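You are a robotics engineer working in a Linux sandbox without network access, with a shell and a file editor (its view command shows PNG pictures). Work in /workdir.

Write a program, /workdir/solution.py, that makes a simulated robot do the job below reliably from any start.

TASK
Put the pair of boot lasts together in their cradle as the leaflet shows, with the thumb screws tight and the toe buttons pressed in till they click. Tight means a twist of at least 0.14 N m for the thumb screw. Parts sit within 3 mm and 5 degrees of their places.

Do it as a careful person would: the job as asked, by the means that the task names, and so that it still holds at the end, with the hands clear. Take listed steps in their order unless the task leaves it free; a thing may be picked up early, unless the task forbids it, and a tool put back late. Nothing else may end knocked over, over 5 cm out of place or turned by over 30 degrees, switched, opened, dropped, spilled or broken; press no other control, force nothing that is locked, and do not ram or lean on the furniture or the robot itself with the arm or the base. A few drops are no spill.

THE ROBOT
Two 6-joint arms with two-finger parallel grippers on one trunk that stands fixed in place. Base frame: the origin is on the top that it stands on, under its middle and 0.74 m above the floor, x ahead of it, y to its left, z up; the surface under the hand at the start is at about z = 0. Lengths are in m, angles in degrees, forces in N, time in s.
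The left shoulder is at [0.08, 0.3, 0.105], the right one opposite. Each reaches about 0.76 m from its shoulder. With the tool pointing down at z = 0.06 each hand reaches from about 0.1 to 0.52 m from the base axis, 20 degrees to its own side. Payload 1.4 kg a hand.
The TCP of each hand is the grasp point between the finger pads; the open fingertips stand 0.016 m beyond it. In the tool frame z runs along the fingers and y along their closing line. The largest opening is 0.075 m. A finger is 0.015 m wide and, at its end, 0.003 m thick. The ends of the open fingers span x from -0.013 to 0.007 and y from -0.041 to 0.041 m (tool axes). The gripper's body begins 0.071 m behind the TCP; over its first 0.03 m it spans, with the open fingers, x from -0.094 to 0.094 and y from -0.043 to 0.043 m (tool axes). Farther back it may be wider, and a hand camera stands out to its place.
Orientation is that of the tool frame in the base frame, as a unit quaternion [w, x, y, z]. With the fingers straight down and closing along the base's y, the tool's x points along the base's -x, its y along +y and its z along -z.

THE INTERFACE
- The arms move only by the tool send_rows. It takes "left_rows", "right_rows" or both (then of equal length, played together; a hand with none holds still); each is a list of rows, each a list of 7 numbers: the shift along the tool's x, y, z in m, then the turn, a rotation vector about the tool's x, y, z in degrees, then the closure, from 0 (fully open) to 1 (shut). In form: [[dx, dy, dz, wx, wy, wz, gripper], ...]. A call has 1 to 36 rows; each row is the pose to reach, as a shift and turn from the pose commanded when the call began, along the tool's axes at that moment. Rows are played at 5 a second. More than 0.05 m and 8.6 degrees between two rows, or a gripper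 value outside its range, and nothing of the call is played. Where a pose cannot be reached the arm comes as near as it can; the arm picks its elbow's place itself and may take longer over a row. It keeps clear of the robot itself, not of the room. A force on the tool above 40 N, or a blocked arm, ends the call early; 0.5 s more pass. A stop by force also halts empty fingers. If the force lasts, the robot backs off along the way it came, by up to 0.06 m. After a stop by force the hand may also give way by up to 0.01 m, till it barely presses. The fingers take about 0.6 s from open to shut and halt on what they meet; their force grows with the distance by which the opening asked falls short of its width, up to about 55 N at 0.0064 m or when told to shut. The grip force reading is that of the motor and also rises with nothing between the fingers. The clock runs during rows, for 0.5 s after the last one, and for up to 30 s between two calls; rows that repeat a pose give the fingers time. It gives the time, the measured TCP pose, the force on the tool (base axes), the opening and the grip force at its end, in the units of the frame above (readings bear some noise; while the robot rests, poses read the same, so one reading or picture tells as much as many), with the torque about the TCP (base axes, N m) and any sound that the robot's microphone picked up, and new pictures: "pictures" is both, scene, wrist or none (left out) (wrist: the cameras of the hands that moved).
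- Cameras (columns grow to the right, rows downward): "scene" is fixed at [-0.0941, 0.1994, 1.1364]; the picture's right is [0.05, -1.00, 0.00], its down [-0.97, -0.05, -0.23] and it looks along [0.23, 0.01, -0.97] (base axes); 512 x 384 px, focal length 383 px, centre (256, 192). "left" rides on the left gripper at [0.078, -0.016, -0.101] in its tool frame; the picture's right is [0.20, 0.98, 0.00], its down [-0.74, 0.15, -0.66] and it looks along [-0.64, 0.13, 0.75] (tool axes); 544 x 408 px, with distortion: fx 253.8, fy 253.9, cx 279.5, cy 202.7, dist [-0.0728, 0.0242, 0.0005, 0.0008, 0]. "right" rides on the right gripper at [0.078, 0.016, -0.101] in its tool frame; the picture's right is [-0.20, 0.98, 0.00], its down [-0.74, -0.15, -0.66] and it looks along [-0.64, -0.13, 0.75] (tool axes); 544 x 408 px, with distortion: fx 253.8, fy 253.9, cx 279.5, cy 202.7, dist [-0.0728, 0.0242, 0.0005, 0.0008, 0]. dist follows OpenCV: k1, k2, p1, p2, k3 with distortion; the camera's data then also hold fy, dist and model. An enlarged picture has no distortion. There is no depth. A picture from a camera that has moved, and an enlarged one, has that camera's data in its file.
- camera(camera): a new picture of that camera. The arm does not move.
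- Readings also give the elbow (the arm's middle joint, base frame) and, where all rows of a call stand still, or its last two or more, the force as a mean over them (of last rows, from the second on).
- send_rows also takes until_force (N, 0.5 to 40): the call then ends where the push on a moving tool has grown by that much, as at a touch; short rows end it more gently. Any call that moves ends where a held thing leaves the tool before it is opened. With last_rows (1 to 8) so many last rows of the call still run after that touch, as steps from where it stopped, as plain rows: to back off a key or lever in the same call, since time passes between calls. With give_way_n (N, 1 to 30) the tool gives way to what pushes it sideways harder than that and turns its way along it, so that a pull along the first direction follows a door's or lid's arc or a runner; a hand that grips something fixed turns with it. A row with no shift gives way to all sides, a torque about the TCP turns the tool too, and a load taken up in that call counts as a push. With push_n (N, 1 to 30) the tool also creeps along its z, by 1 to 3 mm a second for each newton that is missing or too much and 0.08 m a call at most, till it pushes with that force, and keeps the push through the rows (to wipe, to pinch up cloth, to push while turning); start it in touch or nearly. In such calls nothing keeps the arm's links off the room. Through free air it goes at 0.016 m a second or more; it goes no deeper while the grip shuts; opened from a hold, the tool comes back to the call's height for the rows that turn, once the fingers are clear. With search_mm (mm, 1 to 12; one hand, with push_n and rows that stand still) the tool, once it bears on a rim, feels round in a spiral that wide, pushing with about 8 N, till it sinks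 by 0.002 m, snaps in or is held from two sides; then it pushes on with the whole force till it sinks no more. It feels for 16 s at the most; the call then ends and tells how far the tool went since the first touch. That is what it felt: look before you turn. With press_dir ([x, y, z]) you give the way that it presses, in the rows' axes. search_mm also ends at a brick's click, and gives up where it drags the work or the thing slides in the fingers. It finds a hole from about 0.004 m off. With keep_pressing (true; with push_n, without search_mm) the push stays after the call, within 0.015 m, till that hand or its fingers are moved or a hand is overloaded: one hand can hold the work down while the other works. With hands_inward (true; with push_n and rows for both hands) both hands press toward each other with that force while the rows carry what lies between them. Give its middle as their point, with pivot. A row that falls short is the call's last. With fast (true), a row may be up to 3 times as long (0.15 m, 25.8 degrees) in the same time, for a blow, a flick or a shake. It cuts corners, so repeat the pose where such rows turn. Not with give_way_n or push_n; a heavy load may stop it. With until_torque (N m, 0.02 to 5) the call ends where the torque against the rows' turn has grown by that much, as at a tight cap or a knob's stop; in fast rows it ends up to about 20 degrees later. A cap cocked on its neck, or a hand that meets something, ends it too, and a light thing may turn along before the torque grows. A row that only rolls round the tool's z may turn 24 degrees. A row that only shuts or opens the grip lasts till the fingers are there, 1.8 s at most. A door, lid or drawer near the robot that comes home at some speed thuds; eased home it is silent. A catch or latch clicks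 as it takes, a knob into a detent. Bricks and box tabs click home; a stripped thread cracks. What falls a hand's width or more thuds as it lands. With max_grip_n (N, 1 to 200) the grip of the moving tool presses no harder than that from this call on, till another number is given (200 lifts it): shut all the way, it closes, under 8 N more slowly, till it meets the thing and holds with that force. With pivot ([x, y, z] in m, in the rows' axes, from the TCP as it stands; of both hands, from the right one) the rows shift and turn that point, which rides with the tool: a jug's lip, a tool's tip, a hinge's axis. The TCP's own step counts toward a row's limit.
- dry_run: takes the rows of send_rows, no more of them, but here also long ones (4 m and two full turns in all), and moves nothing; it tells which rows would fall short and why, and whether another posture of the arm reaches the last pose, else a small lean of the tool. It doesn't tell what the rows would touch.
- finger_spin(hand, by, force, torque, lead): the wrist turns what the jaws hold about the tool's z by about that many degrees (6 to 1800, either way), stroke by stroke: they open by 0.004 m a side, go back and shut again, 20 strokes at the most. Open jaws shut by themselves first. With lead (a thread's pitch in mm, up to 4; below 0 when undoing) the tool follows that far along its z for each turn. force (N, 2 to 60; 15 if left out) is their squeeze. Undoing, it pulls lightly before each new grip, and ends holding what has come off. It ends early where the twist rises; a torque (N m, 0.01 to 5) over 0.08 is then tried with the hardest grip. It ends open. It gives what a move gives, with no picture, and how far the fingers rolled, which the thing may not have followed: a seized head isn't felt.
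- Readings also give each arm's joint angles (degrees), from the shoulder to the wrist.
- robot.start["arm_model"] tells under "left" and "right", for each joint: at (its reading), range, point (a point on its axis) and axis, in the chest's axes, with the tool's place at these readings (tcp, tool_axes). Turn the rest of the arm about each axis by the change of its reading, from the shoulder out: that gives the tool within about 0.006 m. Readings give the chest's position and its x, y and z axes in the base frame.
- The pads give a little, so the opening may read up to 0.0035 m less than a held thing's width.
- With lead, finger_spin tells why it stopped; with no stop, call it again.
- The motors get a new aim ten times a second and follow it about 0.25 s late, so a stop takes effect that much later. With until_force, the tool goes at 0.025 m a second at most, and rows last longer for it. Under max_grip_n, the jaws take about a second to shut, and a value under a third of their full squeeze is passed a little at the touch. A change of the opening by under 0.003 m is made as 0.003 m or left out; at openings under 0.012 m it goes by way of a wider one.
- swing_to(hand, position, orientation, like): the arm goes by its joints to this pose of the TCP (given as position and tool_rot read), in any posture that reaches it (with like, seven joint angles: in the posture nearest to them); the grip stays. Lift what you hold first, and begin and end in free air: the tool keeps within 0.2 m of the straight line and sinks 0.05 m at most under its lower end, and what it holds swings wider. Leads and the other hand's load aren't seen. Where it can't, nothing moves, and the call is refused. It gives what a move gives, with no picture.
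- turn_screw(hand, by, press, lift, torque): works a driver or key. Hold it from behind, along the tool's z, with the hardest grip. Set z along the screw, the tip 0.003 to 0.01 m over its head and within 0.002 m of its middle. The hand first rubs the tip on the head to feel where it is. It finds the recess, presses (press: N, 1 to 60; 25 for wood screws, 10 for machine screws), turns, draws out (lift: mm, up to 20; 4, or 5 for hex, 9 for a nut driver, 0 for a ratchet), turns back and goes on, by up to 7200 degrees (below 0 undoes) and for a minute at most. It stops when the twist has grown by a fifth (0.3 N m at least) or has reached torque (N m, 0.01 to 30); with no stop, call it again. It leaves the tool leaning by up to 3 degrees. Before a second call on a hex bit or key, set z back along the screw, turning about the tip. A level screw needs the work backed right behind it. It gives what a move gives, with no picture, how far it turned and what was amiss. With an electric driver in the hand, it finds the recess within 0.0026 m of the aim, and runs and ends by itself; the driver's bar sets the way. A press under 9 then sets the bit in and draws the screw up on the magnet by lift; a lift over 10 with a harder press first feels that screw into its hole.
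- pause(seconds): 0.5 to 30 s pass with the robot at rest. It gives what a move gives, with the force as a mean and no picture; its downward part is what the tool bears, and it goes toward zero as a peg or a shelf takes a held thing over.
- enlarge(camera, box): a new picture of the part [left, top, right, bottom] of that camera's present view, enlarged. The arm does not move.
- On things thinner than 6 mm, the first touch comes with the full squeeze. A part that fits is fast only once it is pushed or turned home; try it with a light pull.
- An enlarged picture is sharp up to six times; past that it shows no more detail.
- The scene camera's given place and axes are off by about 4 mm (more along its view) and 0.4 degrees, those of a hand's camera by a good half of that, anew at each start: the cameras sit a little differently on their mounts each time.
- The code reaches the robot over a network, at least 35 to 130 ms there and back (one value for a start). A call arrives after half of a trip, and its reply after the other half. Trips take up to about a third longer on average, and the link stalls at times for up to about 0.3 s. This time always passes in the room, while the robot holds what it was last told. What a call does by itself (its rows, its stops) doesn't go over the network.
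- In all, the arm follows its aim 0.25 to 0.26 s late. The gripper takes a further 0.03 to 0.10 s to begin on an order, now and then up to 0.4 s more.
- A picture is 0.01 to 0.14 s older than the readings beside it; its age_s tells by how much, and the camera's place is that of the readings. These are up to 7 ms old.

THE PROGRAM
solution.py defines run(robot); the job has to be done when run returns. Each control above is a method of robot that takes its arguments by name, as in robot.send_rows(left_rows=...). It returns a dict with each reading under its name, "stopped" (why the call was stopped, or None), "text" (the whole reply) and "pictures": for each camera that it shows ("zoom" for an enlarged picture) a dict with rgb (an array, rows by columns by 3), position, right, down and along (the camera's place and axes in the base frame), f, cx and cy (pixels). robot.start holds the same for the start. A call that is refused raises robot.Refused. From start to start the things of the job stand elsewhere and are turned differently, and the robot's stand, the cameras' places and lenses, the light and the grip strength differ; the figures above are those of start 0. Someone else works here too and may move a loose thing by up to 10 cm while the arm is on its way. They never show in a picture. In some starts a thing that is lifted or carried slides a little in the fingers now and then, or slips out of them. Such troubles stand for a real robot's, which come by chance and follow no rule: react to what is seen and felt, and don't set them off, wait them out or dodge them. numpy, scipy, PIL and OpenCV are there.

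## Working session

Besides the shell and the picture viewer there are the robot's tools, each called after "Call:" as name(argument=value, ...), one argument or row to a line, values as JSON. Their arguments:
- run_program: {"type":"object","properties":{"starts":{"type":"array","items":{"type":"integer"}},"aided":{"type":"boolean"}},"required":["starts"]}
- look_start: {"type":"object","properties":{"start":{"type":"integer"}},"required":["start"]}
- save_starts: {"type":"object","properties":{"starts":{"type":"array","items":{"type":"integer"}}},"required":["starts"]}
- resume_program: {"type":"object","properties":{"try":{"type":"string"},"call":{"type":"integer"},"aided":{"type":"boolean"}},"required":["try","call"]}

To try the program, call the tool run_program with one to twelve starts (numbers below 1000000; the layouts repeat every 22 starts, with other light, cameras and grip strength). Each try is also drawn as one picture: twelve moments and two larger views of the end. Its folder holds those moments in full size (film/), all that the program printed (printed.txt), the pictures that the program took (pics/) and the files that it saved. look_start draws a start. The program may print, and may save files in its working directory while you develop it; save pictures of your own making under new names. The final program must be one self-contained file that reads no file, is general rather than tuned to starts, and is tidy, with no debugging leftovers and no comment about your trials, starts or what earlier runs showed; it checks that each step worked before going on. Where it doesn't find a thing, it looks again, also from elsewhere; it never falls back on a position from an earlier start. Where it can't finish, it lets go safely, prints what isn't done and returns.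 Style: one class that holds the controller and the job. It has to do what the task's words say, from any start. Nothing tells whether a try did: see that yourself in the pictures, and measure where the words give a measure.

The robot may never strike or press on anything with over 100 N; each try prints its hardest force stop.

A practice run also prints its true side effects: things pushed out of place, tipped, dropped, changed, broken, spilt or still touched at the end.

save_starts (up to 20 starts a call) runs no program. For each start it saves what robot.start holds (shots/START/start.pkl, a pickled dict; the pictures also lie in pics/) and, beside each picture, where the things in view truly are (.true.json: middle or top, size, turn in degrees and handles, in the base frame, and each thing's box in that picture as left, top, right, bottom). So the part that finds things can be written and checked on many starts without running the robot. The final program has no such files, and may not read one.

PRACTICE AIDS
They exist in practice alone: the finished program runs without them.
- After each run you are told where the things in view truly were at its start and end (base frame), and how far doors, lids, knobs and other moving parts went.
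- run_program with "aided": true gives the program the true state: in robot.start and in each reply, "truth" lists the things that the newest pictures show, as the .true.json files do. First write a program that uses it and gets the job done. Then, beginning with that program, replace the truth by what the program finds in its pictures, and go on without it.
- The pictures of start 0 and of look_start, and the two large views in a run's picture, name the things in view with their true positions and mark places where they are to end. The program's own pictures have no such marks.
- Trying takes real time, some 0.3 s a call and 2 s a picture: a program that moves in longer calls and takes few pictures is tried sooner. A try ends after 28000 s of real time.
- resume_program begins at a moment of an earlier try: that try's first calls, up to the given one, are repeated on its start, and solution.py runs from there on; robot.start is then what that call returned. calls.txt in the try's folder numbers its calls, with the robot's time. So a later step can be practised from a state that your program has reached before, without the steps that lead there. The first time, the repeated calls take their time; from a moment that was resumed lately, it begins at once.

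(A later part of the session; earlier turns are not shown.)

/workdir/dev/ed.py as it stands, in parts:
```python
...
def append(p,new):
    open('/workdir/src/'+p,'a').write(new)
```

Call:
run_program(
  starts=[20,21,110,111,112,113,114,115,116,117,118,119],
  aided=false,
)

```text
start 20: the program ran to its end; ended at 1248 s after 817 calls; force stops 0; side effects: none; picture: runs/039_start20/film.png
truly, at the start (base frame, m): left forepart middle [0.178, 0.188, 0.031], turned -174.0 degrees; left heel part middle [0.417, 0.186, 0.049], turned -177.0 degrees; left instep block middle [0.403, 0.053, 0.024], turned -180.0 degrees; steel thimble middle [0.405, 0.301, 0.026], turned 165.0 degrees; right forepart middle [0.069, 0.468, 0.031], turned -30.0 degrees; right heel part middle [0.366, 0.59, 0.049], turned 174.0 degrees; right instep block middle [0.446, 0.692, 0.024], turned 175.0 degrees; steel thimble middle [0.427, 0.455, 0.026], turned -123.0 degrees; thumb screw middle [0.175, 0.1, 0.007], turned 130.0 degrees; red toe button middle [0.495, 0.068, 0.007], turned -38.0 degrees; thumb screw middle [0.31, 0.737, 0.007], turned 30.0 degrees; blue mould frame middle [0.418, -0.35, 0.016], turned -90.0 degrees; brass size insert middle [0.385, -0.135, 0.008], turned -90.0 degrees; leaflet middle [0.597, -0.35, 0.133], turned -90.0 degrees; leaflet middle [0.597, 0.38, 0.133], turned -90.0 degrees; thumb nut middle [0.468, -0.118, 0.027], turned 90.0 degrees
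truly, at the end (base frame, m): left forepart middle [0.278, 0.321, 0.036], turned 180.0 degrees; left heel part middle [0.402, 0.317, 0.054], turned -180.0 degrees; left instep block middle [0.341, 0.32, 0.079], turned 180.0 degrees; steel thimble middle [0.434, 0.437, 0.09], turned -176.0 degrees; right forepart middle [0.279, 0.439, 0.036], turned 179.0 degrees; right heel part middle [0.403, 0.442, 0.054], turned 179.0 degrees; right instep block middle [0.342, 0.441, 0.079], turned 179.0 degrees; steel thimble middle [0.433, 0.321, 0.09], turned -108.0 degrees; thumb screw middle [0.37, 0.438, 0.082], turned 120.0 degrees; red toe button middle [0.25, 0.321, 0.041], turned 145.0 degrees; thumb screw middle [0.369, 0.321, 0.082], turned -93.0 degrees; blue toe button middle [0.251, 0.439, 0.041], turned 162.0 degrees; leaflet middle [0.597, 0.38, 0.133], turned -90.0 degrees; thumb nut middle [0.468, -0.118, 0.027], turned 90.0 degrees; brass size insert middle [0.385, -0.135, 0.008], turned -90.0 degrees; black tread block middle [0.301, -0.135, 0.01], turned -97.0 degrees
Both lasts are assembled in the cradle.

start 21: the program ran to its end; ended at 1196 s after 751 calls; force stops 0; side effects: none; picture: runs/039_start21/film.png
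truly, at the start (base frame, m): left forepart middle [0.252, 0.08, 0.031], turned -177.0 degrees; left heel part middle [0.417, 0.086, 0.049], turned -177.0 degrees; left instep block middle [0.492, -0.014, 0.024], turned 174.0 degrees; steel thimble middle [0.322, 0.2, 0.026], turned -52.0 degrees; right forepart middle [0.18, 0.461, 0.031], turned 51.0 degrees; right heel part middle [0.402, 0.484, 0.049], turned 173.0 degrees; right instep block middle [0.396, 0.627, 0.024], turned -174.0 degrees; steel thimble middle [0.541, 0.597, 0.021], turned -78.0 degrees; thumb screw middle [0.099, 0.085, 0.007], turned -158.0 degrees; thumb screw middle [0.37, 0.344, 0.013], turned 3.0 degrees; brass size insert middle [0.385, -0.235, 0.008], turned -90.0 degrees; thumb nut middle [0.468, -0.218, 0.027], turned 90.0 degrees; black tread block middle [0.301, -0.235, 0.01], turned -97.0 degrees; guide pin middle [0.468, -0.158, 0.027], turned 90.0 degrees; blue mould frame middle [0.418, -0.45, 0.016], turned -90.0 degrees; black tread block middle [0.386, -0.151, 0.01], turned -101.0 degrees
truly, at the end (base frame, m): left forepart middle [0.277, 0.221, 0.036], turned -179.0 degrees; left heel part middle [0.401, 0.219, 0.054], turned -179.0 degrees; left instep block middle [0.34, 0.22, 0.079], turned -179.0 degrees; steel thimble middle [0.433, 0.223, 0.09], turned -8.0 degrees; right forepart middle [0.278, 0.338, 0.036], turned 180.0 degrees; right heel part middle [0.403, 0.342, 0.054], turned 180.0 degrees; right instep block middle [0.341, 0.34, 0.079], turned -180.0 degrees; steel thimble middle [0.434, 0.338, 0.09], turned -123.0 degrees; thumb screw middle [0.368, 0.222, 0.082], turned -167.0 degrees; red toe button middle [0.25, 0.221, 0.041], turned -123.0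 degrees; thumb screw middle [0.37, 0.338, 0.082], turned 130.0 degrees; blue toe button middle [0.251, 0.338, 0.041], turned 152.0 degrees; leaflet middle [0.597, 0.28, 0.133], turned -90.0 degrees; thumb nut middle [0.468, -0.218, 0.027], turned 90.0 degrees; brass size insert middle [0.385, -0.235, 0.008], turned -90.0 degrees; black tread block middle [0.386, -0.151, 0.01], turned -101.0 degrees
Both lasts are assembled in the cradle.

start 110: the program ran to its end; ended at 1342 s after 876 calls; force stops 0; side effects: none; picture: runs/039_start110/film.png
truly, at the start (base frame, m): left forepart middle [0.074, 0.127, 0.031], turned -10.0 degrees; left heel part middle [0.362, 0.082, 0.049], turned -168.0 degrees; left instep block middle [0.532, -0.03, 0.024], turned -150.0 degrees; steel thimble middle [0.12, -0.083, 0.021], turned -118.0 degrees; right forepart middle [0.093, 0.451, 0.031], turned 162.0 degrees; right heel part middle [0.398, 0.465, 0.049], turned -177.0 degrees; right instep block middle [0.47, 0.619, 0.024], turned 145.0 degrees; steel thimble middle [0.295, 0.252, 0.026], turned 95.0 degrees; thumb screw middle [0.417, 0.2, 0.016], turned -149.0 degrees; red toe button middle [0.269, -0.131, 0.007], turned 41.0 degrees; thumb screw middle [0.24, 0.66, 0.008], turned 4.0 degrees; brass size insert middle [0.385, -0.235, 0.008], turned -90.0 degrees; thumb nut middle [0.468, -0.218, 0.027], turned 90.0 degrees; guide pin middle [0.468, -0.158, 0.027], turned 90.0 degrees; black tread block middle [0.386, -0.151, 0.01], turned -101.0 degrees; blue mould frame middle [0.418, -0.45, 0.016], turned -90.0 degrees
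truly, at the end (base frame, m): left forepart middle [0.278, 0.221, 0.036], turned -179.0 degrees; left heel part middle [0.403, 0.218, 0.054], turned 180.0 degrees; left instep block middle [0.341, 0.22, 0.079], turned -179.0 degrees; steel thimble middle [0.434, 0.337, 0.09], turned -18.0 degrees; right forepart middle [0.279, 0.339, 0.036], turned 179.0 degrees; right heel part middle [0.403, 0.342, 0.054], turned 179.0 degrees; right instep block middle [0.342, 0.34, 0.079], turned 179.0 degrees; steel thimble middle [0.434, 0.222, 0.09], turned 106.0 degrees; thumb screw middle [0.37, 0.222, 0.082], turned -149.0 degrees; red toe button middle [0.251, 0.221, 0.041], turned -164.0 degrees; thumb screw middle [0.37, 0.338, 0.082], turned 133.0 degrees; blue toe button middle [0.251, 0.34, 0.041], turned 177.0 degrees; thumb nut middle [0.468, -0.218, 0.027], turned 90.0 degrees; leaflet middle [0.593, 0.272, 0.133], turned -92.0 degrees; guide pin middle [0.468, -0.158, 0.027], turned 90.0 degrees; brass size insert middle [0.385, -0.235, 0.008], turned -90.0 degrees
Both lasts are assembled in the cradle.

start 111: the program ran to its end; ended at 1064 s after 696 calls; force stops 0; side effects: none; picture: runs/039_start111/film.png
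truly, at the start (base frame, m): left forepart middle [0.196, 0.188, 0.031], turned -10.0 degrees; left heel part middle [0.372, 0.179, 0.049], turned 175.0 degrees; left instep block middle [0.487, 0.079, 0.024], turned -166.0 degrees; steel thimble middle [0.141, 0.093, 0.021], turned -92.0 degrees; right forepart middle [0.243, 0.569, 0.031], turned 167.0 degrees; right heel part middle [0.417, 0.574, 0.049], turned 177.0 degrees; right instep block middle [0.426, 0.694, 0.024], turned -167.0 degrees; steel thimble middle [0.113, 0.422, 0.021], turned -69.0 degrees; thumb screw middle [0.264, 0.058, 0.036], turned 55.0 degrees; thumb screw middle [0.123, 0.695, 0.007], turned 117.0 degrees; blue mould frame middle [0.418, -0.35, 0.016], turned -90.0 degrees; brass size insert middle [0.385, -0.135, 0.008], turned -90.0 degrees; leaflet middle [0.597, -0.35, 0.133], turned -90.0 degrees; thumb nut middle [0.468, -0.118, 0.027], turned 90.0 degrees; leaflet middle [0.6, 0.382, 0.133], turned -91.0 degrees; black tread block middle [0.301, -0.135, 0.01], turned -97.0 degrees
truly, at the end (base frame, m): left forepart middle [0.278, 0.321, 0.036], turned 180.0 degrees; left heel part middle [0.403, 0.317, 0.054], turned 180.0 degrees; left instep block middle [0.342, 0.319, 0.079], turned -179.0 degrees; steel thimble middle [0.434, 0.321, 0.09], turned 22.0 degrees; right forepart middle [0.277, 0.438, 0.036], turned -180.0 degrees; right heel part middle [0.401, 0.442, 0.054], turned 179.0 degrees; right instep block middle [0.34, 0.441, 0.079], turned -180.0 degrees; steel thimble middle [0.432, 0.438, 0.09], turned -70.0 degrees; thumb screw middle [0.368, 0.438, 0.082], turned 86.0 degrees; red toe button middle [0.251, 0.322, 0.041], turned 133.0 degrees;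 thumb screw middle [0.37, 0.321, 0.082], turned -120.0 degrees; blue toe button middle [0.249, 0.438, 0.041], turned -177.0 degrees; leaflet middle [0.6, 0.382, 0.133], turned -91.0 degrees; thumb nut middle [0.468, -0.118, 0.027], turned 90.0 degrees; brass size insert middle [0.385, -0.135, 0.008], turned -90.0 degrees; black tread block middle [0.301, -0.135, 0.01], turned -97.0 degrees
Both lasts are assembled in the cradle.

start 112: the program ran to its end; ended at 1594 s after 968 calls; force stops 0; side effects: none; picture: runs/039_start112/film.png
truly, at the start (base frame, m): left forepart middle [0.252, -0.02, 0.031], turned -177.0 degrees; left heel part middle [0.417, -0.014, 0.049], turned -177.0 degrees; left instep block middle [0.509, -0.109, 0.024], turned 177.0 degrees; steel thimble middle [0.156, 0.065, 0.021], turned 162.0 degrees; right forepart middle [0.221, 0.396, 0.031], turned 170.0 degrees; right heel part middle [0.417, 0.374, 0.049], turned 177.0 degrees; right instep block middle [0.523, 0.487, 0.024], turned -165.0 degrees; steel thimble middle [0.292, 0.124, 0.026], turned 80.0 degrees; thumb screw middle [0.106, -0.125, 0.007], turned -179.0 degrees; thumb screw middle [0.072, 0.174, 0.008], turned 28.0 degrees; blue toe button middle [0.339, 0.538, 0.007], turned -114.0 degrees; thumb nut middle [0.468, -0.318, 0.027], turned 90.0 degrees; brass size insert middle [0.385, -0.335, 0.008], turned -90.0 degrees; black tread block middle [0.386, -0.251, 0.01], turned -101.0 degrees; guide pin middle [0.468, -0.258, 0.027], turned 90.0 degrees; black tread block middle [0.301, -0.335, 0.01], turned -97.0 degrees
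truly, at the end (base frame, m): left forepart middle [0.278, 0.123, 0.036], turned 179.0 degrees; left heel part middle [0.402, 0.118, 0.054], turned 180.0 degrees; left instep block middle [0.341, 0.12, 0.079], turned 180.0 degrees; steel thimble middle [0.433, 0.237, 0.09], turned -153.0 degrees; right forepart middle [0.278, 0.237, 0.036], turned -180.0 degrees; right heel part middle [0.402, 0.241, 0.054], turned -180.0 degrees; right instep block middle [0.34, 0.239, 0.079], turned 180.0 degrees; steel thimble middle [0.434, 0.121, 0.09], turned 100.0 degrees; thumb screw middle [0.37, 0.122, 0.082], turned -61.0 degrees; thumb screw middle [0.369, 0.237, 0.082], turned -25.0 degrees; blue toe button middle [0.25, 0.237, 0.041], turned 142.0 degrees; black tread block middle [0.386, -0.251, 0.01], turned -101.0 degrees; orange tread block middle [0.3, -0.25, 0.01], turned -43.0 degrees; thumb nut middle [0.468, -0.318, 0.027], turned 90.0 degrees; leaflet middle [0.597, 0.18, 0.133], turned -90.0 degrees; brass size insert middle [0.385, -0.335, 0.008], turned -90.0 degrees
Both lasts are assembled in the cradle.

start 113: the program ran to its end; ended at 1276 s after 761 calls; force stops 0; side effects: none; picture: runs/039_start113/film.png
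truly, at the start (base frame, m): left forepart middle [0.202, 0.03, 0.031], turned -177.0 degrees; left heel part middle [0.367, 0.036, 0.049], turned -177.0 degrees; left instep block middle [0.392, -0.06, 0.024], turned -174.0 degrees; steel thimble middle [0.124, 0.187, 0.021], turned -165.0 degrees; right forepart middle [0.054, 0.485, 0.031], turned -157.0 degrees; right heel part middle [0.302, 0.415, 0.049], turned -179.0 degrees; right instep block middle [0.349, 0.571, 0.024], turned -157.0 degrees; steel thimble middle [0.128, 0.257, 0.021], turned 18.0 degrees; thumb screw middle [0.054, 0.096, 0.007], turned 145.0 degrees; red toe button middle [0.29, -0.13, 0.007], turned -118.0 degrees; thumb screw middle [0.45, 0.508, 0.008], turned 106.0 degrees; thumb nut middle [0.418, -0.268, 0.027], turned 90.0 degrees; brass size insert middle [0.335, -0.285, 0.008], turned -90.0 degrees; guide pin middle [0.418, -0.208, 0.027], turned 90.0 degrees; leaflet middle [0.547, 0.23, 0.133], turned -90.0 degrees; black tread block middle [0.336, -0.201, 0.01], turned -101.0 degrees
truly, at the end (base frame, m): left forepart middle [0.229, 0.171, 0.036], turned -180.0 degrees; left heel part middle [0.353, 0.167, 0.054], turned -180.0 degrees; left instep block middle [0.291, 0.169, 0.079], turned 180.0 degrees; steel thimble middle [0.384, 0.288, 0.09], turned -179.0 degrees; right forepart middle [0.229, 0.287, 0.036], turned 180.0 degrees; right heel part middle [0.353, 0.292, 0.054], turned -180.0 degrees; right instep block middle [0.291, 0.289, 0.079], turned 180.0 degrees; steel thimble middle [0.384, 0.171, 0.09], turned -71.0 degrees; thumb screw middle [0.32, 0.288, 0.082], turned 108.0 degrees; red toe button middle [0.201, 0.171, 0.041], turned -174.0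 degrees; thumb screw middle [0.32, 0.171, 0.082], turned 171.0 degrees; blue toe button middle [0.201, 0.288, 0.041], turned 115.0 degrees; leaflet middle [0.547, 0.23, 0.133], turned -90.0 degrees; orange tread block middle [0.25, -0.2, 0.01], turned -43.0 degrees
Both lasts are assembled in the cradle.

start 114: the program ran to its end; ended at 1420 s after 868 calls; force stops 0; side effects: none; picture: runs/039_start114/film.png
truly, at the start (base frame, m): left forepart middle [0.188, 0.103, 0.031], turned -37.0 degrees; left heel part middle [0.417, 0.086, 0.049], turned -177.0 degrees; left instep block middle [0.456, -0.057, 0.024], turned -178.0 degrees; steel thimble middle [0.316, 0.07, 0.021], turned -19.0 degrees; right forepart middle [0.114, 0.487, 0.031], turned 59.0 degrees; right heel part middle [0.376, 0.471, 0.049], turned -160.0 degrees; right instep block middle [0.455, 0.619, 0.024], turned 176.0 degrees; steel thimble middle [0.129, 0.611, 0.021], turned -69.0 degrees; thumb screw middle [0.405, 0.159, 0.015], turned -61.0 degrees; thumb screw middle [0.305, 0.559, 0.007], turned 57.0 degrees; blue toe button middle [0.307, 0.416, 0.01], turned -147.0 degrees; brass size insert middle [0.385, -0.235, 0.008], turned -90.0 degrees; thumb nut middle [0.468, -0.218, 0.027], turned 90.0 degrees; black tread block middle [0.301, -0.235, 0.01], turned -97.0 degrees; guide pin middle [0.468, -0.158, 0.027], turned 90.0 degrees; blue mould frame middle [0.418, -0.45, 0.016], turned -90.0 degrees
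truly, at the end (base frame, m): left forepart middle [0.279, 0.221, 0.036], turned -180.0 degrees; left heel part middle [0.403, 0.217, 0.054], turned -180.0 degrees; left instep block middle [0.341, 0.219, 0.079], turned -179.0 degrees; steel thimble middle [0.433, 0.337, 0.09], turned 12.0 degrees; right forepart middle [0.278, 0.339, 0.036], turned 179.0 degrees; right heel part middle [0.402, 0.341, 0.054], turned 179.0 degrees; right instep block middle [0.341, 0.34, 0.079], turned 179.0 degrees; steel thimble middle [0.434, 0.221, 0.09], turned -152.0 degrees; thumb screw middle [0.37, 0.221, 0.082], turned 160.0 degrees; red toe button middle [0.251, 0.221, 0.041], turned -170.0 degrees; thumb screw middle [0.369, 0.338, 0.082], turned 88.0 degrees; blue toe button middle [0.251, 0.339, 0.041], turned 120.0 degrees; thumb nut middle [0.468, -0.218, 0.027], turned 90.0 degrees; leaflet middle [0.599, 0.342, 0.133], turned -90.0 degrees; brass size insert middle [0.385, -0.235, 0.008], turned -90.0 degrees; black tread block middle [0.301, -0.235, 0.01], turned -97.0 degrees
Both lasts are assembled in the cradle.

start 115: the simulator could not run this start; take another

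start 116: the program ran to its end; ended at 1217 s after 858 calls; force stops 0; side effects: none; picture: runs/039_start116/film.png
truly, at the start (base frame, m): left forepart middle [0.213, 0.202, 0.031], turned 168.0 degrees; left heel part middle [0.417, 0.186, 0.049], turned -177.0 degrees; left instep block middle [0.474, 0.083, 0.024], turned -170.0 degrees; steel thimble middle [0.372, 0.009, 0.021], turned -143.0 degrees; right forepart middle [0.206, 0.569, 0.031], turned -28.0 degrees; right heel part middle [0.406, 0.566, 0.049], turned -176.0 degrees; right instep block middle [0.467, 0.672, 0.024], turned 150.0 degrees; steel thimble middle [0.422, 0.752, 0.021], turned 13.0 degrees; thumb screw middle [0.063, 0.102, 0.008], turned -160.0 degrees; red toe button middle [0.268, 0.462, 0.012], turned -111.0 degrees; thumb screw middle [0.33, 0.751, 0.007], turned 67.0 degrees; blue toe button middle [0.154, 0.736, 0.007], turned 130.0 degrees; blue mould frame middle [0.418, -0.35, 0.016], turned -90.0 degrees; brass size insert middle [0.385, -0.135, 0.008], turned -90.0 degrees; leaflet middle [0.597, -0.35, 0.133], turned -90.0 degrees; leaflet middle [0.597, 0.38, 0.133], turned -90.0 degrees
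truly, at the end (base frame, m): left forepart middle [0.279, 0.322, 0.036], turned 180.0 degrees; left heel part middle [0.403, 0.318, 0.054], turned 180.0 degrees; left instep block middle [0.342, 0.321, 0.079], turned -180.0 degrees; steel thimble middle [0.433, 0.437, 0.09], turned -94.0 degrees; right forepart middle [0.278, 0.439, 0.036], turned 179.0 degrees; right heel part middle [0.402, 0.442, 0.054], turned 179.0 degrees; right instep block middle [0.341, 0.441, 0.079], turned 180.0 degrees; steel thimble middle [0.434, 0.322, 0.09], turned -61.0 degrees; thumb screw middle [0.369, 0.438, 0.082], turned 140.0 degrees; thumb screw middle [0.37, 0.322, 0.082], turned -120.0 degrees; blue toe button middle [0.251, 0.439, 0.041], turned 158.0 degrees; leaflet middle [0.597, 0.38, 0.133], turned -90.0 degrees; thumb nut middle [0.468, -0.118, 0.027], turned 90.0 degrees; brass size insert middle [0.385, -0.135, 0.008], turned -90.0 degrees; black tread block middle [0.301, -0.135, 0.01], turned -97.0 degrees; blue mould frame middle [0.418, -0.35, 0.016], turned -90.0 degrees
Both lasts are assembled in the cradle.

start 117: the program ran to its end; ended at 1439 s after 917 calls; force stops 0; side effects: none; picture: runs/039_start117/film.png
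truly, at the start (base frame, m): left forepart middle [0.202, -0.07, 0.031], turned -177.0 degrees; left heel part middle [0.367, -0.064, 0.049], turned -177.0 degrees; left instep block middle [0.398, -0.198, 0.024], turned -154.0 degrees; steel thimble middle [0.098, 0.074, 0.021], turned -66.0 degrees; right forepart middle [0.211, 0.329, 0.031], turned -79.0 degrees; right heel part middle [0.367, 0.324, 0.049], turned 177.0 degrees; right instep block middle [0.44, 0.447, 0.024], turned 165.0 degrees; steel thimble middle [-0.015, 0.308, 0.021], turned 127.0 degrees; thumb screw middle [0.052, -0.103, 0.007], turned 173.0 degrees; thumb screw middle [0.157, 0.21, 0.015], turned 141.0 degrees; guide pin middle [0.418, -0.308, 0.027], turned 90.0 degrees; thumb nut middle [0.418, -0.368, 0.027], turned 90.0 degrees; black tread block middle [0.336, -0.301, 0.01], turned -101.0 degrees; brass size insert middle [0.335, -0.385, 0.008], turned -90.0 degrees; orange tread block middle [0.25, -0.3, 0.01], turned -43.0 degrees; black tread block middle [0.251, -0.385, 0.01], turned -97.0 degrees
truly, at the end (base frame, m): left forepart middle [0.227, 0.073, 0.036], turned 180.0 degrees; left heel part middle [0.352, 0.068, 0.054], turned 179.0 degrees; left instep block middle [0.291, 0.071, 0.079], turned 180.0 degrees; steel thimble middle [0.383, 0.071, 0.09], turned 39.0 degrees; right forepart middle [0.228, 0.187, 0.036], turned -180.0 degrees; right heel part middle [0.352, 0.191, 0.054], turned -180.0 degrees; right instep block middle [0.291, 0.189, 0.079], turned -180.0 degrees; steel thimble middle [0.383, 0.187, 0.09], turned 83.0 degrees; thumb screw middle [0.319, 0.073, 0.082], turned 161.0 degrees; red toe button middle [0.2, 0.073, 0.041], turned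 172.0 degrees; thumb screw middle [0.319, 0.187, 0.082], turned -146.0 degrees; blue toe button middle [0.201, 0.187, 0.041], turned 167.0 degrees; black tread block middle [0.336, -0.301, 0.01], turned -101.0 degrees; leaflet middle [0.547, 0.13, 0.133], turned -90.0 degrees; thumb nut middle [0.418, -0.368, 0.027], turned 90.0 degrees; orange tread block middle [0.25, -0.3, 0.01], turned -43.0 degrees
Both lasts are assembled in the cradle.

start 118: the program ran to its end; ended at 1341 s after 812 calls; force stops 0; side effects: none; picture: runs/039_start118/film.png
truly, at the start (base frame, m): left forepart middle [0.232, 0.102, 0.031], turned 40.0 degrees; left heel part middle [0.417, 0.086, 0.049], turned -177.0 degrees; left instep block middle [0.436, -0.065, 0.024], turned 176.0 degrees; steel thimble middle [0.391, 0.15, 0.021], turned -2.0 degrees; right forepart middle [0.195, 0.475, 0.031], turned 26.0 degrees; right heel part middle [0.414, 0.467, 0.049], turned 174.0 degrees; right instep block middle [0.498, 0.579, 0.024], turned -178.0 degrees; steel thimble middle [0.139, 0.671, 0.021], turned -114.0 degrees; thumb screw middle [0.235, 0.236, 0.015], turned 174.0 degrees; thumb screw middle [0.238, 0.374, 0.016], turned 139.0 degrees; blue toe button middle [0.332, 0.282, 0.019], turned 152.0 degrees; brass size insert middle [0.385, -0.235, 0.008], turned -90.0 degrees; thumb nut middle [0.468, -0.218, 0.027], turned 90.0 degrees; black tread block middle [0.301, -0.235, 0.01], turned -97.0 degrees; guide pin middle [0.468, -0.158, 0.027], turned 90.0 degrees; blue mould frame middle [0.418, -0.45, 0.016], turned -90.0 degrees
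truly, at the end (base frame, m): left forepart middle [0.279, 0.221, 0.036], turned -180.0 degrees; left heel part middle [0.402, 0.217, 0.054], turned -180.0 degrees; left instep block middle [0.341, 0.219, 0.079], turned 180.0 degrees; steel thimble middle [0.434, 0.22, 0.09], turned -16.0 degrees; right forepart middle [0.277, 0.338, 0.036], turned 180.0 degrees; right heel part middle [0.402, 0.342, 0.054], turned 180.0 degrees; right instep block middle [0.34, 0.34, 0.079], turned 180.0 degrees; steel thimble middle [0.433, 0.338, 0.09], turned 167.0 degrees; thumb screw middle [0.37, 0.221, 0.082], turned -149.0 degrees; red toe button middle [0.251, 0.221, 0.041], turned -145.0 degrees; thumb screw middle [0.369, 0.338, 0.082], turned 105.0 degrees; blue toe button middle [0.25, 0.338, 0.041], turned -165.0 degrees; leaflet middle [0.597, 0.28, 0.133], turned -90.0 degrees; thumb nut middle [0.468, -0.218, 0.027], turned 90.0 degrees; guide pin middle [0.468, -0.158, 0.027], turned 90.0 degrees; brass size insert middle [0.385, -0.235, 0.008], turned -90.0 degrees
Both lasts are assembled in the cradle.

start 119: the program ran to its end; ended at 1304 s after 779 calls; force stops 0; side effects: none; picture: runs/039_start119/film.png
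truly, at the start (base frame, m): left forepart middle [0.229, -0.182, 0.031], turned 128.0 degrees; left heel part middle [0.403, -0.149, 0.049], turned -178.0 degrees; left instep block middle [0.519, -0.285, 0.024], turned 152.0 degrees; steel thimble middle [0.368, 0.073, 0.026], turned 53.0 degrees; right forepart middle [0.254, 0.265, 0.031], turned -1.0 degrees; right heel part middle [0.417, 0.224, 0.049], turned 177.0 degrees; right instep block middle [0.487, 0.34, 0.024], turned -179.0 degrees; steel thimble middle [0.115, 0.092, 0.021], turned 33.0 degrees; thumb screw middle [0.101, -0.036, 0.007], turned -151.0 degrees; red toe button middle [0.45, -0.025, 0.012], turned 147.0 degrees; thumb screw middle [0.198, 0.17, 0.008], turned -142.0 degrees; blue toe button middle [0.139, 0.187, 0.007], turned -92.0 degrees; black tread block middle [0.386, -0.401, 0.01], turned -101.0 degrees; guide pin middle [0.468, -0.408, 0.027], turned 90.0 degrees; orange tread block middle [0.3, -0.4, 0.01], turned -43.0 degrees; thumb nut middle [0.468, -0.468, 0.027], turned 90.0 degrees
truly, at the end (base frame, m): left forepart middle [0.277, -0.028, 0.036], turned 180.0 degrees; left heel part middle [0.401, -0.032, 0.054], turned 180.0 degrees; left instep block middle [0.34, -0.03, 0.079], turned -180.0 degrees; steel thimble middle [0.432, 0.086, 0.09], turned 111.0 degrees; right forepart middle [0.277, 0.087, 0.036], turned 180.0 degrees; right heel part middle [0.401, 0.091, 0.054], turned 180.0 degrees; right instep block middle [0.34, 0.089, 0.079], turned 179.0 degrees; steel thimble middle [0.433, -0.029, 0.09], turned 152.0 degrees; thumb screw middle [0.368, -0.028, 0.082], turned 166.0 degrees; red toe button middle [0.249, -0.028, 0.041], turned 4.0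 degrees; thumb screw middle [0.368, 0.087, 0.082], turned -178.0 degrees; blue toe button middle [0.249, 0.087, 0.041], turned -175.0 degrees
Both lasts are assembled in the cradle.
```

View /workdir/runs/039_start112/film.png

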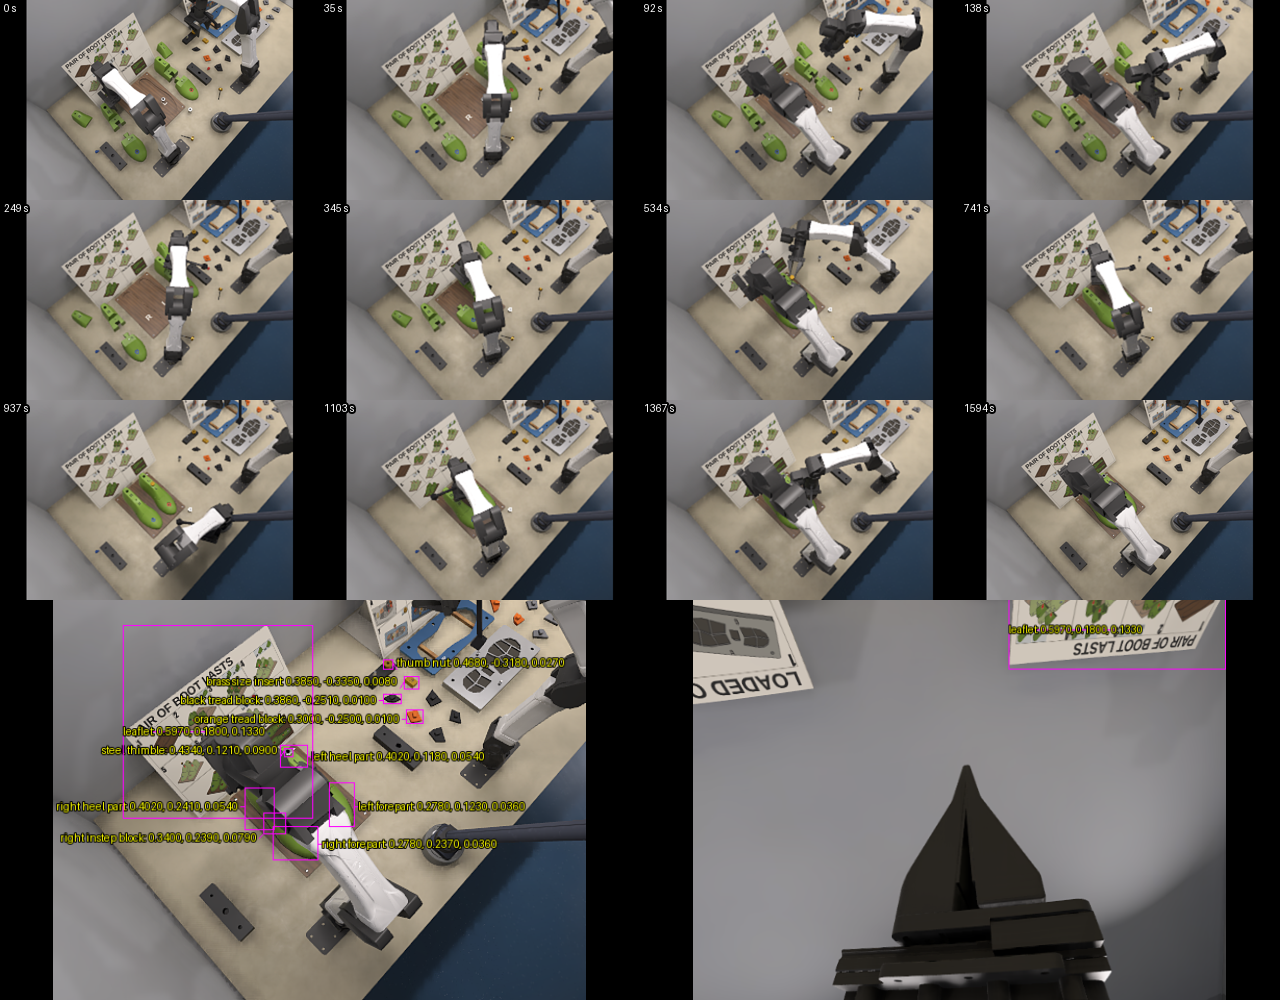

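```bash
cd /workdir; cp solution.py tmp/solution_039.py; ls runs/039_start112 runs/039_start112/film; head -12 runs/039_start112/calls.txt | cut -c1-200; tail -5 runs/039_start112/calls.txt | cut -c1-200; cat runs/039_start112/printed.txt; ls runs/039_start112/pics | tail -8; ls runs/039_start115
```

```text
runs/039_start112:
calls.txt
film
film.png
pics
printed.txt
solution.py

runs/039_start112/film:
00_0s.png
01_35s.png
02_92s.png
03_138s.png
04_249s.png
05_345s.png
06_534s.png
07_741s.png
08_937s.png
09_1103s.png
10_1367s.png
11_1594s.png
1 3.5 s swing_to
2 6.3 s send_rows
3 7.1 s swing_to
4 9.9 s send_rows
5 10.0 s camera
6 10.6 s dry_run
7 14.6 s send_rows
8 14.7 s camera
9 17.0 s enlarge
10 17.6 s dry_run
11 19.4 s send_rows
12 19.5 s camera
963 1587.8 s dry_run
964 1590.2 s send_rows
965 1590.3 s camera
966 1590.7 s dry_run
967 1594.2 s send_rows
Both lasts are assembled in the cradle.
991_left.json
991_left.png
992_zoom.json
992_zoom.png
996_left.json
996_left.png
997_zoom.json
997_zoom.pngls: cannot access 'runs/039_start115': No such file or directory
```

```bash
cd /workdir; cat > dev/ends.py <<'EOF'
import sys,glob,json,re,os,cv2,numpy as np
run=sys.argv[1];tiles=[]
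for d in sorted(glob.glob(f'runs/{run}_start*'),key=lambda s:int(s.split('start')[1])):
    if len(sys.argv)>2 and d.split('start')[1] not in sys.argv[2:]:continue
    fs=sorted([f for f in glob.glob(d+'/pics/*.png') if 'zoom' not in f and 'scene' not in f],key=lambda f:int(os.path.basename(f).split('_')[0]))[-3:]
    best=[]
    for f in fs:
        im=cv2.imread(f).astype(float);g=(im[...,1]>1.12*im[...,2])&(im[...,1]>1.6*im[...,0])&(im[...,1]>40)
        g=cv2.morphologyEx(g.astype(np.uint8),cv2.MORPH_OPEN,np.ones((9,9)));best.append((g.sum(),f,g))
    for _,f,g in sorted(best,key=lambda b:-b[0])[:1 if len(sys.argv)==2 else 3]:
        im=cv2.imread(f);n,l,st,c=cv2.connectedComponentsWithStats(g);big=[i for i in range(1,n) if st[i,4]>.25*st[1:,4].max()]
        ys,xs=np.nonzero(np.isin(l,big));cx,cy=(xs.min()+xs.max())/2,(ys.min()+ys.max())/2;h=max(np.ptp(xs),np.ptp(ys))/2+20
        M=np.array([[1,0,h-cx],[0,1,h-cy]])*(200/h);t=cv2.warpAffine(im,M,(400,400),flags=cv2.INTER_CUBIC)
        cv2.putText(t,d.split('start')[1],(5,22),0,.8,(0,255,255),2);tiles.append(t)
cols=4 if len(sys.argv)==2 else 3
tiles+=[tiles[0]*0]*(-len(tiles)%cols)
cv2.imwrite('tmp/ends.png',np.vstack([np.hstack(tiles[i:i+cols]) for i in range(0,len(tiles),cols)]))
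EOF
python3 dev/ends.py 039
```

```text
/workdir/dev/ends.py:10: RuntimeWarning: overflow encountered in scalar negative
  for _,f,g in sorted(best,key=lambda b:-b[0])[:1 if len(sys.argv)==2 else 3]:
```

View /workdir/tmp/ends.png

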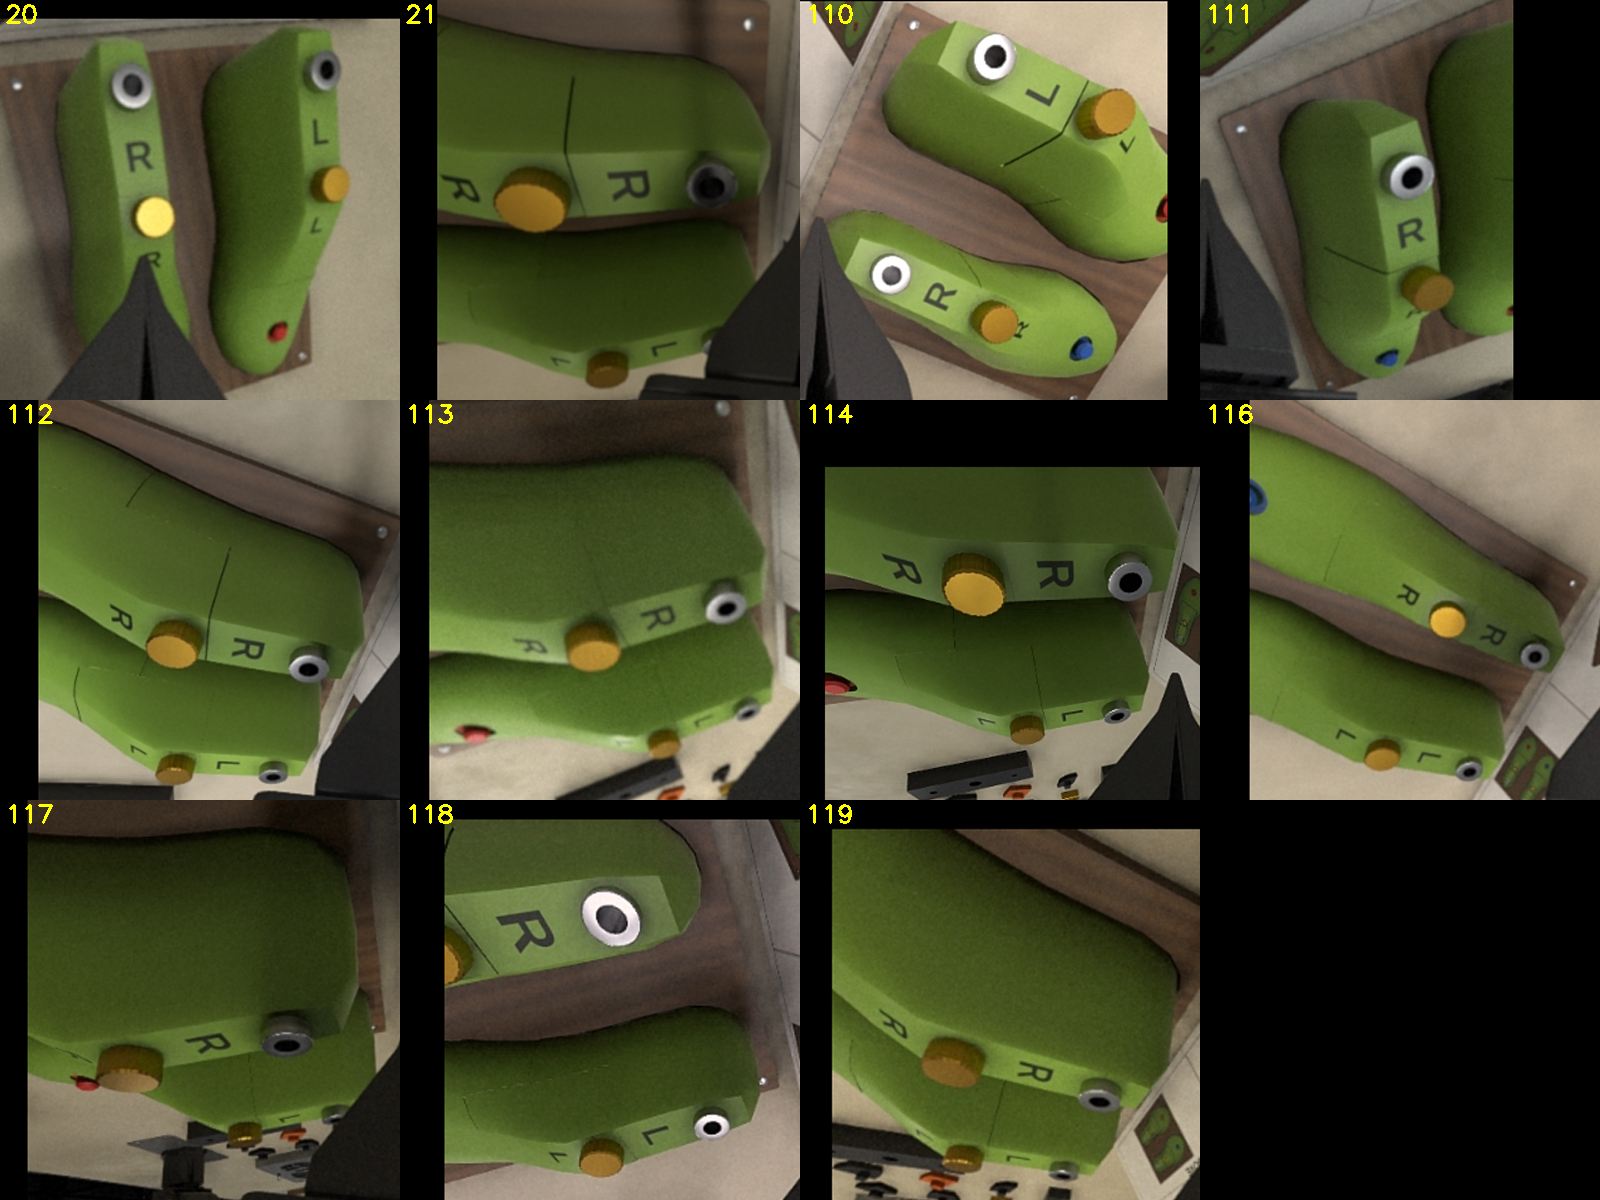

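```bash
cd /workdir; cat > dev/reds.py <<'EOF'
import sys,glob,os,cv2,numpy as np
rows=[]
for d in sys.argv[1:]:
    fs=sorted(glob.glob('runs/'+d+'/pics/*.png'),key=lambda f:int(os.path.basename(f).split('_')[0]))
    print(d,[os.path.basename(f) for f in fs[-14:]])
    t=[]
    for f in [f for f in fs if 'zoom' not in f][-6:]:
        im=cv2.resize(cv2.imread(f),(520,390));cv2.putText(im,d.split('start')[1]+' '+os.path.basename(f),(5,22),0,.7,(0,255,255),2);t.append(im)
    rows+=[np.hstack(t[:3]),np.hstack(t[3:])]
cv2.imwrite('tmp/ends.png',np.vstack(rows))
EOF
python3 dev/reds.py 039_start112 039_start116
```

```text
039_start112 ['987_zoom.png', '991_left.png', '992_zoom.png', '996_left.png', '997_zoom.png', '1002_left.png', '1003_zoom.png', '1007_left.png', '1008_zoom.png', '1010_left.png', '1011_zoom.png', '1020_left.png', '1023_left.png', '1026_left.png']
039_start116 ['868_zoom.png', '872_left.png', '873_zoom.png', '877_left.png', '878_zoom.png', '886_left.png', '887_zoom.png', '891_left.png', '892_zoom.png', '894_left.png', '895_zoom.png', '902_left.png', '905_left.png', '908_left.png']
```

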